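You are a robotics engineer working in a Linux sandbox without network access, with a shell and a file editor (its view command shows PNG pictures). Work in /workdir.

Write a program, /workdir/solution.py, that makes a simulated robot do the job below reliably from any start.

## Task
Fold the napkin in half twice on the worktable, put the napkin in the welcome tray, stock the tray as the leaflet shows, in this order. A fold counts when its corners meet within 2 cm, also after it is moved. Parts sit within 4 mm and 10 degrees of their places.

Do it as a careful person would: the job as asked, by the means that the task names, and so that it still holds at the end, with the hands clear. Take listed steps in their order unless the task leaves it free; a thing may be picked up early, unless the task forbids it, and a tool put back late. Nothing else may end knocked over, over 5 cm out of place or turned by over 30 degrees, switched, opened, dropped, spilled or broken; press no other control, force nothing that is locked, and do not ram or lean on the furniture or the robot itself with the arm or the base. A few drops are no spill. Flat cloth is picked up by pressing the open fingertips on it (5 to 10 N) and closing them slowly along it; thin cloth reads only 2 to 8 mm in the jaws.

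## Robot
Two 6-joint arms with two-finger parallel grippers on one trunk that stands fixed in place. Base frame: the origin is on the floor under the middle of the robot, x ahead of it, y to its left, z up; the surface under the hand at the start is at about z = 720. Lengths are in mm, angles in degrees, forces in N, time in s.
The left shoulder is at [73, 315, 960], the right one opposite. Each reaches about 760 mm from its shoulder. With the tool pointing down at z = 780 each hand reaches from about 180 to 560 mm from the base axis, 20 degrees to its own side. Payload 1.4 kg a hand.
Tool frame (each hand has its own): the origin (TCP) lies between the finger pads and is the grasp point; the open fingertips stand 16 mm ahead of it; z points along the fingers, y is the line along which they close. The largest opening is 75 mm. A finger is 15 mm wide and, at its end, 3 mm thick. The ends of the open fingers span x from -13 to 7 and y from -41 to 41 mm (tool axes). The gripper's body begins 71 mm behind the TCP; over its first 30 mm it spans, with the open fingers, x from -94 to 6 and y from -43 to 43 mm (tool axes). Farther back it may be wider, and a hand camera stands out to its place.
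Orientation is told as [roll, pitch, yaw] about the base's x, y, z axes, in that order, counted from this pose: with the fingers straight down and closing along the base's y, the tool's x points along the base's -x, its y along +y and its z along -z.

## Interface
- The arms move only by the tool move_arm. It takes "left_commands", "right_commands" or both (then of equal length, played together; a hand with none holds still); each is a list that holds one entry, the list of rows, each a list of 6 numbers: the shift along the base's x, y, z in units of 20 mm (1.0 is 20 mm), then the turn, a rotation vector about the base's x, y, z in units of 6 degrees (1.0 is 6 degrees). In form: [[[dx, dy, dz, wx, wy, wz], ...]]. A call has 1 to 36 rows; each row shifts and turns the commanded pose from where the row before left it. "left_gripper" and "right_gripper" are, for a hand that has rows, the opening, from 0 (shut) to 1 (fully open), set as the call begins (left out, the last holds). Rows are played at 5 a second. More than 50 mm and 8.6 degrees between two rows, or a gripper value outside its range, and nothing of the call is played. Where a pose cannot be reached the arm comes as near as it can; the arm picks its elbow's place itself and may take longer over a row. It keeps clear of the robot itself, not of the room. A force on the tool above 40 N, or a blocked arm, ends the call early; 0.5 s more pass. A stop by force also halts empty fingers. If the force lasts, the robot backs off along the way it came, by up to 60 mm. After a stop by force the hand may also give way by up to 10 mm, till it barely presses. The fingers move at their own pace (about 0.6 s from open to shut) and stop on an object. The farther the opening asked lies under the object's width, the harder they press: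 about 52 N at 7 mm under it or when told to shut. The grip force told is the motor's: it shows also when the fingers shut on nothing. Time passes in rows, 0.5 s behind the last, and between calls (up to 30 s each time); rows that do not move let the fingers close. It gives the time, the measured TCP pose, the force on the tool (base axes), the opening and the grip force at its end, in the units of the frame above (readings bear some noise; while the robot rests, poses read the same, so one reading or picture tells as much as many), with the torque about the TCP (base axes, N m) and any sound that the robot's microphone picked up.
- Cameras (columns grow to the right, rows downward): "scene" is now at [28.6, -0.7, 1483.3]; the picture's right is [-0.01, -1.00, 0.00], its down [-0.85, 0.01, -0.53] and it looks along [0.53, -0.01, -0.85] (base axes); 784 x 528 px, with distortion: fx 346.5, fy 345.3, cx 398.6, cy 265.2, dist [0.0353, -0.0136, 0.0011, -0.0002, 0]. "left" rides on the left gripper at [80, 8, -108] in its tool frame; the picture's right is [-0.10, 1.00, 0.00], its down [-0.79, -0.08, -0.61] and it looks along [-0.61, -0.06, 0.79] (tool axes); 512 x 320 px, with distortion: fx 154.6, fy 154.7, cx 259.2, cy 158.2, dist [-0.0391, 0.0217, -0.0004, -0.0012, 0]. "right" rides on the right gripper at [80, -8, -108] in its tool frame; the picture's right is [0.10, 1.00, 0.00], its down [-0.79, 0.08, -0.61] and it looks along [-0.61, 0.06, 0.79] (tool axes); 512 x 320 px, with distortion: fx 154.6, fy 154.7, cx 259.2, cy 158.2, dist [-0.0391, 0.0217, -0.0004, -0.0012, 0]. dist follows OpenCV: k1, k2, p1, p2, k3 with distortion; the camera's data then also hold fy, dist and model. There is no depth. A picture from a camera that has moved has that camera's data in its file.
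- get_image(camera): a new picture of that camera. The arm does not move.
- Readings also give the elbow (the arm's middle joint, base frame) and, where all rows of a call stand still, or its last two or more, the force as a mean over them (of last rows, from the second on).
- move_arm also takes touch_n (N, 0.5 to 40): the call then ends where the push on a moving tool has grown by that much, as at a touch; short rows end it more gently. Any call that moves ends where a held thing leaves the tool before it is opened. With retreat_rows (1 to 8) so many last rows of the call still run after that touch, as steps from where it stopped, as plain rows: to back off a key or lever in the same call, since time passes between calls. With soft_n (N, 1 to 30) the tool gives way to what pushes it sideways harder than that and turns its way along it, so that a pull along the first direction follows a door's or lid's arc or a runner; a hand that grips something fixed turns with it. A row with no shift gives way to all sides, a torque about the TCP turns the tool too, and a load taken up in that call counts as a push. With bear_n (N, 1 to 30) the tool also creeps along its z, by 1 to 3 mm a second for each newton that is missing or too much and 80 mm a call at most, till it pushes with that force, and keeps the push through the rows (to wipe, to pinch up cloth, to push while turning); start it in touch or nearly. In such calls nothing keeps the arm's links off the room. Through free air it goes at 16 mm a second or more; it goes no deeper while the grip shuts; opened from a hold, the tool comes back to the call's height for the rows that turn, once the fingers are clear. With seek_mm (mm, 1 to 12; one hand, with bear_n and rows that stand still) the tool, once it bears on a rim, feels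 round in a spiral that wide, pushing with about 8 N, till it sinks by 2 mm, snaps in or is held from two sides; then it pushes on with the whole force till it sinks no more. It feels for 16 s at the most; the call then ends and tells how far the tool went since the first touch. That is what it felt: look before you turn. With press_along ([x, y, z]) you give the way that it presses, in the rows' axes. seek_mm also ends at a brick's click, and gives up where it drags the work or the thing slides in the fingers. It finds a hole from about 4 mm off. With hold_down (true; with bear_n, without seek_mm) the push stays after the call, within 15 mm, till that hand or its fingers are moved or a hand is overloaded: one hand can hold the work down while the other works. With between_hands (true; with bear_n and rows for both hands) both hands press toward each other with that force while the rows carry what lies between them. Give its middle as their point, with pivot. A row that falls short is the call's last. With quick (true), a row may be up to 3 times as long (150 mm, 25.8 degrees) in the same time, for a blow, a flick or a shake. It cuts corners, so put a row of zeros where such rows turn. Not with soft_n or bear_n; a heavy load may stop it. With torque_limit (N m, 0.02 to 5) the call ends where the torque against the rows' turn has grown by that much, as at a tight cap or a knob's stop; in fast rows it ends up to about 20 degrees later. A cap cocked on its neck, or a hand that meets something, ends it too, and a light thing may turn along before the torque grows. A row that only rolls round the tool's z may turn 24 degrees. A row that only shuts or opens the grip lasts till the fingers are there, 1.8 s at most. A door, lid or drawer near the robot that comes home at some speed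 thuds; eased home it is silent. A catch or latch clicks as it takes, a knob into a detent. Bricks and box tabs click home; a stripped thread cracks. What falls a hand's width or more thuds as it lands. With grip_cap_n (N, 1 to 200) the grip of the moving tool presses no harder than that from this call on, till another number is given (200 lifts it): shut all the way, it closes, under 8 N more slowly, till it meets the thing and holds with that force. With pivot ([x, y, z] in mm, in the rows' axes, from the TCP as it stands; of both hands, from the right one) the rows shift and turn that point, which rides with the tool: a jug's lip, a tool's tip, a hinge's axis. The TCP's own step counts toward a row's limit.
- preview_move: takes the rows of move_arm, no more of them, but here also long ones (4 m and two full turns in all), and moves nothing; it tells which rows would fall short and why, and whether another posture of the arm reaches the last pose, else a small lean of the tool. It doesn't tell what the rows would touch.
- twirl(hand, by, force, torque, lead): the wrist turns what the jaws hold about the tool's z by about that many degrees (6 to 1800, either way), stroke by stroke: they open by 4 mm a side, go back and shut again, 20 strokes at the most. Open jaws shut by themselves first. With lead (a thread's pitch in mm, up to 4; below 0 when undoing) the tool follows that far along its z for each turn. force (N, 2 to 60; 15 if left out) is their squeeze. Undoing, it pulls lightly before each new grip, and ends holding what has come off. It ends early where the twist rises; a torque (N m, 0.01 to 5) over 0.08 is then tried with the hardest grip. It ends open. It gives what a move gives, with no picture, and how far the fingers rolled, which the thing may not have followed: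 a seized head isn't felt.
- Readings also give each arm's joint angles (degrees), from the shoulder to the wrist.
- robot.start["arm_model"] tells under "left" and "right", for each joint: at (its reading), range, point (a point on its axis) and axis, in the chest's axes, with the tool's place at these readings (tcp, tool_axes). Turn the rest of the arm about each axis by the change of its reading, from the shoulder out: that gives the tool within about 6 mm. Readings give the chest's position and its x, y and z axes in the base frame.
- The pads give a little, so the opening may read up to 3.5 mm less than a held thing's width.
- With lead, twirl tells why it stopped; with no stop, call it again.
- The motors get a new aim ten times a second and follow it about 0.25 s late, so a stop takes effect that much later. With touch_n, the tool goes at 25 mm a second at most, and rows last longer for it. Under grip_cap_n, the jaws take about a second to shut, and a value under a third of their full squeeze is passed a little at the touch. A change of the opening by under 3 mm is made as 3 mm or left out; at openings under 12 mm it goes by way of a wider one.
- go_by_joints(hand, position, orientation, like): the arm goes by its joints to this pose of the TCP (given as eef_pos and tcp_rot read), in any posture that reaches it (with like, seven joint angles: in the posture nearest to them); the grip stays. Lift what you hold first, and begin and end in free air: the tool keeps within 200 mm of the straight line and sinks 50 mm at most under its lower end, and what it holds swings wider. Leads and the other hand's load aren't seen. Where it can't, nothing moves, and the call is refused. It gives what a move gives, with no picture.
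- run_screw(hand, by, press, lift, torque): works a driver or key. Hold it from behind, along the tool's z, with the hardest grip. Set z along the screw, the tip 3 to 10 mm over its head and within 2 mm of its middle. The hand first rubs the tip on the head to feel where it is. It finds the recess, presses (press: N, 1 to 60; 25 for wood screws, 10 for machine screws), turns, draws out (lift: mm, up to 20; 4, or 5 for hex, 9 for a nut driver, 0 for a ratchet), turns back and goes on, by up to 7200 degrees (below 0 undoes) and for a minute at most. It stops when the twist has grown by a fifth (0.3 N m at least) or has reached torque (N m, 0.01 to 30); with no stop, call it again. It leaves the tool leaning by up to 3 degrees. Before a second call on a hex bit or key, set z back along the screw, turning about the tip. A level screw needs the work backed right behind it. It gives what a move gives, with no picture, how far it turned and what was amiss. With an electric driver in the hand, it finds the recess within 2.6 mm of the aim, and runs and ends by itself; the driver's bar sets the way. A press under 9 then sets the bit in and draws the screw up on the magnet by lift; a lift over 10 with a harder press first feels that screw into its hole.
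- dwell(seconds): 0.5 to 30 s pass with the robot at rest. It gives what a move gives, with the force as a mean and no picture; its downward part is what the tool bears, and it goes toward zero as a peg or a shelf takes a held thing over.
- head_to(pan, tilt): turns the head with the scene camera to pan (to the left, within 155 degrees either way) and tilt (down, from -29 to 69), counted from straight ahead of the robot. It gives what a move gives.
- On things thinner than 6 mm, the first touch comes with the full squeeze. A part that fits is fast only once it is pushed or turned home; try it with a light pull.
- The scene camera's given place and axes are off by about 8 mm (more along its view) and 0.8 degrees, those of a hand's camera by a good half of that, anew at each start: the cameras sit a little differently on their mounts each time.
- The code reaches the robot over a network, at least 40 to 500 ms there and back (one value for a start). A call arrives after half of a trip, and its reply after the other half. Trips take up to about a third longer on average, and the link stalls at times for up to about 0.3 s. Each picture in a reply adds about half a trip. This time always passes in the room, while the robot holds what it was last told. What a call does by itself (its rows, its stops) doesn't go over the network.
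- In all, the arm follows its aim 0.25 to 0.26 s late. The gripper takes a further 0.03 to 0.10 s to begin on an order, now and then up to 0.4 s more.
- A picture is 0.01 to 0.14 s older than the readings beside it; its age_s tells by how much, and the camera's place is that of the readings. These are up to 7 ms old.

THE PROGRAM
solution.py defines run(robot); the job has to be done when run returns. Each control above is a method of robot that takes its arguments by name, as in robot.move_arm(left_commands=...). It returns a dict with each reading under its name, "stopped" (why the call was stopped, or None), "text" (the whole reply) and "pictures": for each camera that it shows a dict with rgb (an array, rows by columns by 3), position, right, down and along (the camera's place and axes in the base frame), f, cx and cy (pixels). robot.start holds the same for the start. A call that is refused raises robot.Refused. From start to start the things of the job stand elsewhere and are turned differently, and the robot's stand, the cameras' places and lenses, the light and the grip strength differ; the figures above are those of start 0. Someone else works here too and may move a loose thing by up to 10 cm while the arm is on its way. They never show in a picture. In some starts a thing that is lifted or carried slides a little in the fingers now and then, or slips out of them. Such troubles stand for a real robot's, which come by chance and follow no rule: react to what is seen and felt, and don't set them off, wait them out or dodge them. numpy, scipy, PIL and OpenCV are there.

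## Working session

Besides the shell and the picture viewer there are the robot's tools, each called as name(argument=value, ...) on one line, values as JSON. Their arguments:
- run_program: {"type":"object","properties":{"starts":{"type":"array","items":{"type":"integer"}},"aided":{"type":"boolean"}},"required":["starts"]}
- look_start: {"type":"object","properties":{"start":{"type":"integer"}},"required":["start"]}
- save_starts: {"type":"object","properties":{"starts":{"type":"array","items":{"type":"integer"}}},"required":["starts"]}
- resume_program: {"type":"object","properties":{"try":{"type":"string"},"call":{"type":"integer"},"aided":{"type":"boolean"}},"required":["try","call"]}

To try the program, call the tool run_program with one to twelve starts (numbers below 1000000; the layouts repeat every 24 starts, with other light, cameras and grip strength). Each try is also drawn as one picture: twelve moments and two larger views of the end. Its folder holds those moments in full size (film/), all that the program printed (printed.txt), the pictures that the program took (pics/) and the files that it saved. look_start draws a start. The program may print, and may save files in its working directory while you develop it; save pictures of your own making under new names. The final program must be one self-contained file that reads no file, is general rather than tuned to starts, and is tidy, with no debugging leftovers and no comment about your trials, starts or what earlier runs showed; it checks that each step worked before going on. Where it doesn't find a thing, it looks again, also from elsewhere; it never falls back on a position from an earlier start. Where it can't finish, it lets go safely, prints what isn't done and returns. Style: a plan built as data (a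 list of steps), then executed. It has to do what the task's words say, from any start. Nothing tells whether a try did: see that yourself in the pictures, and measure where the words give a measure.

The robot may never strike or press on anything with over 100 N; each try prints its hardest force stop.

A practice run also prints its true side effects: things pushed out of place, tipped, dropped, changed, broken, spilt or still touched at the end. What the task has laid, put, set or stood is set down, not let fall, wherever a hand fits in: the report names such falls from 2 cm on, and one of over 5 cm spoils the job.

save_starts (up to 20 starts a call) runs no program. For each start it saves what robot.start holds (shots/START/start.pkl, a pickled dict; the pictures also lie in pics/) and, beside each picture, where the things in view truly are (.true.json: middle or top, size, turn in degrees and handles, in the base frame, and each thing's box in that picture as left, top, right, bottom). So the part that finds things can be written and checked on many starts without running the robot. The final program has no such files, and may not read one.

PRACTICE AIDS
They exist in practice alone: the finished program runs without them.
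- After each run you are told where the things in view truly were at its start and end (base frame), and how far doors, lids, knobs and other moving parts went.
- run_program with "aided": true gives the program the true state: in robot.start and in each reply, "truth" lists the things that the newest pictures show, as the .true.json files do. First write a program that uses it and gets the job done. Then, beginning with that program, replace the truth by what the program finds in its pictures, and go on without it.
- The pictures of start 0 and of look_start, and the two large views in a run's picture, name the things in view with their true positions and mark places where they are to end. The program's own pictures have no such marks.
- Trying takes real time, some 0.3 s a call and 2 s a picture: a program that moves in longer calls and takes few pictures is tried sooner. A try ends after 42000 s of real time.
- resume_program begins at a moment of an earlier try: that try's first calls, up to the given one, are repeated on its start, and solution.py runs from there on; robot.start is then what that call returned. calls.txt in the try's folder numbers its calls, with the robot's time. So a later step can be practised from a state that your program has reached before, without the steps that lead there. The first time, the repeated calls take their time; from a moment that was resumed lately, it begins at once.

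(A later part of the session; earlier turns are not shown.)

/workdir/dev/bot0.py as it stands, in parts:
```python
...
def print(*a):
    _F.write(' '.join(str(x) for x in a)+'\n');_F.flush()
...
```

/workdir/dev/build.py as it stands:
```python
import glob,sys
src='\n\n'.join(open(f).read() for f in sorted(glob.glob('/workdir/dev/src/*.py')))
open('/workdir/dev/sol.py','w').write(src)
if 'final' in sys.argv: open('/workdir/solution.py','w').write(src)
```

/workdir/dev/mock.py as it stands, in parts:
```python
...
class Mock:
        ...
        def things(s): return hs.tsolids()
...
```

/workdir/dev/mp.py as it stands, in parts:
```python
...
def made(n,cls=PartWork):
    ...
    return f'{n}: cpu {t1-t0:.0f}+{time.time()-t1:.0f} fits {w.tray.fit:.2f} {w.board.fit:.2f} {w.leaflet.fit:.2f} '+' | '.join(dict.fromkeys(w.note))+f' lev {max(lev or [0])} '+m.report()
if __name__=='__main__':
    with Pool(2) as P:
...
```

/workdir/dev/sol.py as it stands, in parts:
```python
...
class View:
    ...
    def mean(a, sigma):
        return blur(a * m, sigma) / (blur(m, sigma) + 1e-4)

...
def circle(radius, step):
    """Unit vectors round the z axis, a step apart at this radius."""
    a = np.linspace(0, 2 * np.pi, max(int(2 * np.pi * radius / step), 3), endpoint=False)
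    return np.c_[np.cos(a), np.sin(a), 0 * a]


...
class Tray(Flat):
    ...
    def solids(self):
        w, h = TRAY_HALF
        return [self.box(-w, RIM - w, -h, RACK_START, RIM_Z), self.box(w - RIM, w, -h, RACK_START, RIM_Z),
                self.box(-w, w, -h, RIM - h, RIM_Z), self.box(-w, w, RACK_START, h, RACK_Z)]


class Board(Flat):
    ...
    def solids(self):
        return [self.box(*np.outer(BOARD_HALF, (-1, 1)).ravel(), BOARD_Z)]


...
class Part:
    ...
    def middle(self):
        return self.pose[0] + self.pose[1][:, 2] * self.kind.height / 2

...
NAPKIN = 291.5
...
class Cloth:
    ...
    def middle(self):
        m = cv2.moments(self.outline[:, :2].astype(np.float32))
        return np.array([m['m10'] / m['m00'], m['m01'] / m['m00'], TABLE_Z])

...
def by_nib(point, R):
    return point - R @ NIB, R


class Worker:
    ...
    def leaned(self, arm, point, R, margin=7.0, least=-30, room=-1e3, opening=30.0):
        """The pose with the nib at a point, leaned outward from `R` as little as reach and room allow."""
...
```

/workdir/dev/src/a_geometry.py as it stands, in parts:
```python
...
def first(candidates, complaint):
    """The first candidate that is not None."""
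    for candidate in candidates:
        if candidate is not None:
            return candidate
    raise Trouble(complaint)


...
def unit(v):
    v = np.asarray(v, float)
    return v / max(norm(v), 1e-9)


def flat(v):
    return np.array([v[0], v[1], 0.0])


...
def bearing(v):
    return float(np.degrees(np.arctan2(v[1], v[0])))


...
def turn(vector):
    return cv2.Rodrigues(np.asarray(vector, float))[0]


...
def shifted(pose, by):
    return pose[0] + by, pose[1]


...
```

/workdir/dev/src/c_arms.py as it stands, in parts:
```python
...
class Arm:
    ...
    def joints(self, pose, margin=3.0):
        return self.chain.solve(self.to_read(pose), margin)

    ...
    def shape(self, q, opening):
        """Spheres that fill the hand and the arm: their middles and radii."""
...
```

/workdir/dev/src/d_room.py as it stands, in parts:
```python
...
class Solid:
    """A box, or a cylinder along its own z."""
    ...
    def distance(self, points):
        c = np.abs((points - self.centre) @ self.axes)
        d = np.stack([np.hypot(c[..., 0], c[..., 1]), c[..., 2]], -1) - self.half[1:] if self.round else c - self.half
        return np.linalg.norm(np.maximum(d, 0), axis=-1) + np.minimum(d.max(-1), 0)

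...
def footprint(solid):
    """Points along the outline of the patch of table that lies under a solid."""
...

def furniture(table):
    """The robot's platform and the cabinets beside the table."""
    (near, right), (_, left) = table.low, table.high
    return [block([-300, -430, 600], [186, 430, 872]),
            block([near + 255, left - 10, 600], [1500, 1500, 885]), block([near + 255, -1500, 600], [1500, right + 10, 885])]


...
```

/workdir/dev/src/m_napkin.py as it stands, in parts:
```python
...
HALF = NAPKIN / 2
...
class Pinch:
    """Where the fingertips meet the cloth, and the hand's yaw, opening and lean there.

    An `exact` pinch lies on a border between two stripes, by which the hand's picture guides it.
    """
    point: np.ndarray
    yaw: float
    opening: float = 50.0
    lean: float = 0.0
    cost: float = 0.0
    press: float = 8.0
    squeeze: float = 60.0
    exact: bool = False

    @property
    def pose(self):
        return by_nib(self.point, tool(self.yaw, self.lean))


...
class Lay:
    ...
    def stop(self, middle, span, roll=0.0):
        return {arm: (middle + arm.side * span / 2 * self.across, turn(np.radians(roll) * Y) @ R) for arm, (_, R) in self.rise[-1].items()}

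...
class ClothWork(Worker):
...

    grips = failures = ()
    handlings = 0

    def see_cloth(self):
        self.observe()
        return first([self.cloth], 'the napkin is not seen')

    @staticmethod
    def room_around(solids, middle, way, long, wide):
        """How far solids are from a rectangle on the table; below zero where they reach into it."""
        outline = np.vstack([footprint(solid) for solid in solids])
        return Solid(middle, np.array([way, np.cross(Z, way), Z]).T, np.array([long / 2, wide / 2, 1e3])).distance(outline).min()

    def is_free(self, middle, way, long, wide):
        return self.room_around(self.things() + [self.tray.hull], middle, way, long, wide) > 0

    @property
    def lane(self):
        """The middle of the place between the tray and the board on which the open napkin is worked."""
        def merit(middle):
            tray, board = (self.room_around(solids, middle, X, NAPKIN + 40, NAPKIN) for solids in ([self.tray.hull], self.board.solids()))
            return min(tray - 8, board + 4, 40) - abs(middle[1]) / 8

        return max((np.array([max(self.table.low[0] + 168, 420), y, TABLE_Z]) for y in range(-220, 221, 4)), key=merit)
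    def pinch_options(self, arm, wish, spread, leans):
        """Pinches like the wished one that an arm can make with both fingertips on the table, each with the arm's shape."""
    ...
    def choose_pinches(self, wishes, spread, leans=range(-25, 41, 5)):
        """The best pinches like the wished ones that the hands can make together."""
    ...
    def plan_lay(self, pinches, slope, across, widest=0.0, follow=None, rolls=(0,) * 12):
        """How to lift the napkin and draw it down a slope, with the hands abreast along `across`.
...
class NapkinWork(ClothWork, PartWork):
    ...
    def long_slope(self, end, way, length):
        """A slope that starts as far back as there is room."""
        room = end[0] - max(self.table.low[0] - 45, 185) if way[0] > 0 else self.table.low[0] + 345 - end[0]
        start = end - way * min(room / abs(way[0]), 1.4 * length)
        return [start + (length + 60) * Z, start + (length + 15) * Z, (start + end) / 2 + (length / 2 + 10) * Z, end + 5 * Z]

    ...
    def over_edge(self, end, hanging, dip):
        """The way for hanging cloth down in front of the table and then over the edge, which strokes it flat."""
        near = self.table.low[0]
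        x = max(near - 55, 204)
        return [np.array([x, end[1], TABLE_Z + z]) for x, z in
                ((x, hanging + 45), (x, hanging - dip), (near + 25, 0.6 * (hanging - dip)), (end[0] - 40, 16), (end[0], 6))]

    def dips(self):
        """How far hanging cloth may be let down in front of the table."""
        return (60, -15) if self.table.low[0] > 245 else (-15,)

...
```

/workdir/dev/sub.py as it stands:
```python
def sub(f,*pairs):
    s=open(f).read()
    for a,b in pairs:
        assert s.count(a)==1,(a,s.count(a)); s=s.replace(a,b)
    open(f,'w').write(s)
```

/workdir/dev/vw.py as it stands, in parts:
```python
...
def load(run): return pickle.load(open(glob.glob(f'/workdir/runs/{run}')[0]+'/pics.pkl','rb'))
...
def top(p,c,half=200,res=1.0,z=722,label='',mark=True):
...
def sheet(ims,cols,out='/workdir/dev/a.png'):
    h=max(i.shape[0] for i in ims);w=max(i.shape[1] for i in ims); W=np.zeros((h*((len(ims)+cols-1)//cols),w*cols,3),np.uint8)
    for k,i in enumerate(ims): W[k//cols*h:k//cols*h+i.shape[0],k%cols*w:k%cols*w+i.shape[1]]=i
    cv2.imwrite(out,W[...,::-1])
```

```bash
cd /workdir/dev; python - <<'E'
from sub import sub
sub('src/m_napkin.py',
("""        return first([self.cloth], 'the napkin is not seen')

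    @staticmethod""","""        self.lane = self.find_lane()
        return first([self.cloth], 'the napkin is not seen')

    @staticmethod"""),
("""    @property
    def lane(self):
""","""    def find_lane(self):
"""),
("""        def merit(middle):
            tray, board = (self.room_around(solids, middle, X, NAPKIN + 40, NAPKIN) for solids in ([self.tray.hull], self.board.solids()))
""","""        outlines = [footprint(solid) for solid in (self.tray.hull, *self.board.solids())]

        def merit(middle):
            tray, board = (patch_of_table(middle, X, NAPKIN + 40, NAPKIN).distance(outline).min() for outline in outlines)
"""),
('''    @staticmethod
    def room_around(solids, middle, way, long, wide):
        """How far solids are from a rectangle on the table; below zero where they reach into it."""
        outline = np.vstack([footprint(solid) for solid in solids])
        return Solid(middle, np.array([way, np.cross(Z, way), Z]).T, np.array([long / 2, wide / 2, 1e3])).distance(outline).min()

    def is_free(self, middle, way, long, wide):
        return self.room_around(self.things() + [self.tray.hull], middle, way, long, wide) > 0
''','''    def taken(self):
        """Points along the outlines of all that stands on the table."""
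        return np.vstack([footprint(solid) for solid in self.things(self.tray) + [self.tray.hull]])

    def from_lane(self, part):
        return min(patch_of_table(self.lane - 10 * X, X, NAPKIN + 70, NAPKIN).distance(footprint(solid)).min() for solid in part.solids())
'''))
sub('src/d_room.py',
("def furniture(table):",'''def patch_of_table(middle, way, long, wide):
    return Solid(middle, np.array([way, np.cross(Z, way), Z]).T, np.array([long / 2, wide / 2, 1e3]))


def furniture(table):'''))
E
python build.py; cat > t133.py <<'E'
from mp import *
def one(n):
    w,m=made(n,Job); w.see_cloth(); L=w.lane; t0=time.time()
    out=f'{n}: near {w.table.low[0]:.0f} lane {L[1]:.0f} room '+' '.join(f'{patch_of_table(L,X,NAPKIN+40,NAPKIN).distance(footprint(s)).min():.0f}' for s in (w.tray.hull,*w.board.solids(),*w.leaflet.solids()))
    P=sorted(w.loose,key=w.from_lane); out+=' parts '+' '.join(f'{p.kind.name[:3]}{"~"*int(p.lying)}{w.from_lane(p):.0f}' for p in P[:3])
    for k in range(4):
        w.loose=P[k:]; r=''
        for side in(1,-1):
            Q=w.choose_pinches({a:Pinch(L+(HALF-14)*np.array([side,a.side,0]),bearing(-np.array([side,a.side,0]))) for a in w.arms},80); end=L+side*(HALF-8)*X
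            if not Q: r+=' --'; continue
            r+=' '+('01'[bool(w.plan_lay(Q,w.over_edge(end,NAPKIN-14,130),Y,NAPKIN-8))] if side>0 and w.dips()[0]>0 else '')+'01'[bool(w.plan_lay(Q,w.long_slope(end,side*X,NAPKIN-14),Y,NAPKIN-8))]
        out+=' |'+r
        if '0' not in r and '-' not in r: break
    return out+f' {time.time()-t0:.0f}s'
if __name__=='__main__':
    with Pool(2) as P:
        for r in P.imap(one,[int(a) for a in sys.argv[1:]] or sorted(H)): print(r,flush=True)
E
python t133.py 2>&1 | tail -30
```

```text
0: near 260 lane 52 room 46 37 130 parts cra~60 bel73 apr~82 | 11 1 0s
1: near 260 lane -40 room 84 37 120 parts hea29 apr33 bel68 | 11 1 1s
2: near 310 lane 88 room 51 40 75 parts bel44 apr52 hon101 | 11 1 0s
3: near 260 lane 8 room 49 90 89 parts apr~21 cra~85 hon116 | 11 1 0s
4: near 310 lane -40 room 66 38 74 parts hon64 bel69 cra89 | 11 1 0s
5: near 260 lane 32 room 51 59 28 parts apr~51 cra66 bel95 | 11 1 1s
6: near 316 lane 84 room 24 11 109 parts apr~-55 hon48 cra~63 | 11 -- | 11 0 | 11 0 | 11 0 2s
7: near 310 lane -96 room 203 39 77 parts apr~-23 hon68 bel75 | 11 0 | 11 1 1s
8: near 260 lane -88 room 145 36 90 parts cra40 apr46 bel67 | 11 1 0s
9: near 310 lane -76 room 84 36 85 parts cup~-37 hon62 bel68 | 11 -- | 11 1 1s
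10: near 310 lane 0 room 143 47 53 parts apr44 cra71 hon74 | 11 1 0s
11: near 269 lane -4 room 13 1 127 parts apr~-74 cra27 bel32 | -- -- | -- 1 | -- 1 | -- 1 2s
12: near 310 lane 132 room 17 6 110 parts cra~-9 apr14 bel44 | 01 1 | 01 1 | 01 1 | 01 1 3s
13: near 257 lane 44 room 11 -3 105 parts apr13 hon29 cra~39 | 00 0 | 00 0 | 00 0 | 00 0 4s
14: near 210 lane 4 room 48 136 65 parts cra123 apr137 hon167 | 1 1 0s
15: near 310 lane -32 room 48 32 86 parts apr19 hon63 bel65 | 11 1 0s
16: near 210 lane 0 room 114 97 32 parts apr99 cra100 hon124 | 1 1 0s
17: near 260 lane 120 room 40 27 90 parts apr-11 cra~43 hon53 | 11 0 | 11 1 1s
18: near 260 lane 56 room 51 38 118 parts apr33 hon72 bel75 | 11 1 0s
19: near 322 lane 20 room 45 35 66 parts bel~-42 apr61 hon64 | 11 1 0s
20: near 308 lane -72 room 23 11 81 parts cra~-28 hon46 bel57 | -- 1 | -- 1 | -- 1 | -- 1 1s
21: near 260 lane 96 room 50 52 88 parts cra~61 hon78 apr78 | 11 1 0s
22: near 310 lane 0 room 122 48 96 parts apr52 cra75 bel79 | 11 1 0s
23: near 260 lane 0 room 145 49 71 parts apr72 hon75 cra~98 | 11 1 0s
```

```bash
cd /workdir/dev; cat > t134.py <<'E'
from mp import *
import collections
for n in map(int,sys.argv[1:]):
    w,m=made(n,Job); w.see_cloth(); L=w.lane; w.loose=[p for p in w.loose if w.from_lane(p)>15]; S=w.solids(); print('==',n,L,[(i,s.centre[:2]) for i,s in enumerate(S)][3:9])
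    def why(a,pose,op):
        q=a.joints(pose,9)
        if q is None: return 'reach'
        c,r=a.shape(q,op); D=np.array([s.distance(c)-r for s in S]); i,j=np.unravel_index(D.argmin(),D.shape)
        return f'{NAMES[j]}@{i}' if D.min()<5 else 'ok'
    for side in(1,-1):
        W={a:Pinch(L+(HALF-14)*np.array([side,a.side,0]),bearing(-np.array([side,a.side,0]))) for a in w.arms}
        for a,p in W.items():
            print(side,a.name,p.point,len(w.pinch_options(a,p,80,range(-25,41,5))),collections.Counter(why(a,shifted(replace(p,yaw=y,lean=l).pose,-8*Z),50) for y in range(-120,121,20) for l in range(-25,41,5)).most_common(4))
        Q=w.choose_pinches(W,80)
        if Q:
            hold=w.holding
            def h(stop,*a):
                try: return hold(stop,*a)
                except Trouble:
                    for arm,(p,R) in stop.items():
                        try: w.leaned(arm,p,R,11,-30,11,4)
                        except Trouble: print('   ',arm.name,p,hs.ypl(R),collections.Counter(why(arm,by_nib(p,turn(np.radians(l)*np.cross(unit(flat(p)-arm.chain.base),Z))@R),4) for l in range(-30,90,5)).most_common(4))
                    raise
            w.holding=h; end=L+side*(HALF-8)*X
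            for sl in ([w.over_edge(end,NAPKIN-14,130)] if side>0 else [])+[w.long_slope(end,side*X,NAPKIN-14)]: print('  lay',bool(w.plan_lay(Q,sl,Y,NAPKIN-8)))
            w.holding=hold
E
python t134.py 6 11 12 13 20 2>&1 | cut -c1-200 | head -90
```

```text
== 6 [484.  84. 720.] [(3, array([ 438., -408.])), (4, array([ 628., -297.])), (5, array([ 587., -445.])), (6, array([ 443., -199.])), (7, array([496., 335.])), (8, array([851., -68.]))]
1 left [616. 216. 720.] 18 [('reach', 157), ('ok', 18), ('cam@10', 6), ('cam@16', 1)]
1 right [616. -48. 720.] 7 [('reach', 175), ('ok', 4), ('cam@6', 3)]
  lay True
  lay True
-1 left [352. 216. 720.] 20 [('finger@7', 85), ('ok', 61), ('reach', 28), ('cam@17', 7)]
-1 right [352. -48. 720.] 51 [('ok', 124), ('reach', 45), ('finger@6', 8), ('cam@6', 3)]
    left [346. 226. 725.] [-45.  -0.   0.] [('ok', 16), ('reach', 8)]
    left [346. 226. 725.] [-27.  -0.   0.] [('ok', 14), ('reach', 8), ('cam@0', 2)]
    left [346. 226. 725.] [-9. -0.  0.] [('ok', 13), ('reach', 8), ('cam@0', 3)]
  lay False
== 11 [437.  -4. 720.] [(3, array([ 380., -438.])), (4, array([ 598., -404.])), (5, array([ 505., -527.])), (6, array([ 462., -245.])), (7, array([469., 228.])), (8, array([827., -98.]))]
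1 left [569. 128. 720.] 0 [('reach', 142), ('finger@7', 27), ('finger@9', 7), ('cam@14', 3)]
1 right [ 569. -136.  720.] 11 [('reach', 136), ('finger@6', 27), ('ok', 16), ('cam@6', 3)]
-1 left [306. 128. 720.] 17 [('finger@7', 64), ('ok', 48), ('reach', 38), ('cam@0', 25)]
-1 right [ 306. -136.  720.] 36 [('ok', 107), ('reach', 36), ('cam@0', 29), ('finger@6', 9)]
  lay True
== 12 [478. 132. 720.] [(3, array([ 584., -140.])), (4, array([ 366., -168.])), (5, array([462., -48.])), (6, array([ 498., -331.])), (7, array([512., 379.])), (8, array([871.,  33.]))]
1 left [610. 264. 720.] 18 [('reach', 146), ('ok', 21), ('cam@15', 6), ('cam@10', 4)]
1 right [610.   0. 720.] 3 [('reach', 178), ('ok', 2), ('finger@5', 1), ('cam@5', 1)]
    right [616.   7. 726.] [ 5. -0.  0.] [('reach', 14), ('cam@5', 4), ('rod@5', 2), ('finger@5', 2)]
    right [576. -10. 736.] [ 3. -0.  0.] [('reach', 13), ('cam@5', 5), ('ok', 4), ('finger@5', 2)]
    right [576. -10. 736.] [ 1. -0.  0.] [('reach', 13), ('cam@5', 5), ('ok', 4), ('rod@5', 1)]
  lay False
    right [616.   7. 725.] [ 5. -0.  0.] [('reach', 14), ('cam@5', 4), ('rod@5', 2), ('finger@5', 2)]
    right [616.   7. 725.] [ 3. -0.  0.] [('reach', 14), ('cam@5', 4), ('rod@5', 2), ('ok', 1)]
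  lay True
-1 left [346. 264. 720.] 28 [('finger@7', 79), ('ok', 72), ('reach', 25), ('cam@0', 5)]
-1 right [346.   0. 720.] 51 [('ok', 99), ('reach', 58), ('finger@5', 14), ('cam@0', 5)]
  lay True
== 13 [425.  44. 720.] [(3, array([ 601., -224.])), (4, array([ 381., -224.])), (5, array([ 491., -117.])), (6, array([ 490., -402.])), (7, array([454., 277.])), (8, array([ 775., -179.]))]
1 left [557. 176. 720.] 6 [('reach', 90), ('finger@7', 74), ('ok', 13), ('finger@11', 5)]
1 right [557. -88. 720.] 1 [('reach', 146), ('finger@5', 35), ('ok', 1)]
    left [563. 186. 726.] [-57.  -0.   0.] [('reach', 11), ('ok', 9), ('cam@7', 4)]
    right [563. -98. 726.] [51. -0.  0.] [('reach', 11), ('finger@5', 9), ('ok', 4)]
    left [563. 186. 726.] [-19.  -0.   0.] [('reach', 11), ('finger@7', 8), ('cam@7', 3), ('body@11', 2)]
    right [563. -98. 726.] [17. -0.  0.] [('reach', 12), ('finger@5', 12)]
  lay False
    left [563. 186. 725.] [-95.  -0.   0.] [('ok', 11), ('reach', 10), ('body@7', 2), ('finger@7', 1)]
    right [563. -98. 725.] [85. -0.  0.] [('reach', 11), ('ok', 7), ('finger@5', 3), ('body@5', 3)]
    left [563. 186. 725.] [-57.  -0.   0.] [('reach', 11), ('ok', 9), ('cam@7', 4)]
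    right [563. -98. 725.] [51. -0.  0.] [('reach', 11), ('finger@5', 9), ('ok', 4)]
    left [563. 186. 725.] [-19.  -0.   0.] [('reach', 11), ('finger@7', 8), ('cam@7', 3), ('body@11', 2)]
    right [563. -98. 725.] [17. -0.  0.] [('reach', 12), ('finger@5', 12)]
  lay False
-1 left [293. 176. 720.] 13 [('finger@7', 62), ('ok', 37), ('reach', 33), ('cam@0', 32)]
-1 right [293. -88. 720.] 34 [('ok', 89), ('reach', 42), ('cam@0', 36), ('finger@4', 10)]
    left [287. 186. 725.] [-51.  -0.   0.] [('reach', 10), ('ok', 9), ('cam@0', 5)]
    left [287. 186. 725.] [-17.  -0.   0.] [('reach', 10), ('cam@0', 8), ('finger@7', 6)]
  lay False
== 20 [476. -72. 720.] [(3, array([ 674., -361.])), (4, array([ 454., -352.])), (5, array([ 568., -250.])), (6, array([ 556., -534.])), (7, array([518., 182.])), (8, array([836., -73.]))]
1 left [608.  60. 720.] 0 [('reach', 170), ('finger@7', 9), ('cam@14', 3)]
1 right [ 608. -204.  720.] 18 [('reach', 152), ('ok', 22), ('finger@5', 7), ('cam@5', 1)]
-1 left [344.  60. 720.] 45 [('ok', 113), ('reach', 44), ('cam@11', 8), ('finger@7', 6)]
-1 right [ 344. -204.  720.] 49 [('ok', 141), ('reach', 29), ('finger@4', 6), ('cam@0', 5)]
  lay True
```

```bash
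cd /workdir/dev; cat > t135.py <<'E'
from vw import *
D=pickle.load(open('states.pkl','rb')); ims=[]
for d in D:
    c=d['cloth']
    if d['run'][:3] in('074','084') and c.area>.84*NAPKIN**2 and len(d['grips'])==2 and np.mean(d['grips'],0)[0]>c.middle[0] and d['near']>230:
        m=c.middle; p=dict(view=d['view'],truth=[]); im=top(p,m,185,1.5,723,f"{d['run'][3:]} {d['n']} {c.area/NAPKIN**2:.2f}",False)
        f=lambda k:(int((m[1]+185-k[1])/1.5),int((m[0]+185-k[0])/1.5))
        for k in d['oc']: cv2.circle(im,f(k),3,(0,0,255),-1)
        for g in d['grips']: cv2.circle(im,f(g),5,(0,0,0),1)
        ims.append(im)
print(len(ims)); sheet(ims[-36:],6)
E
python t135.py
```

```text
22
```

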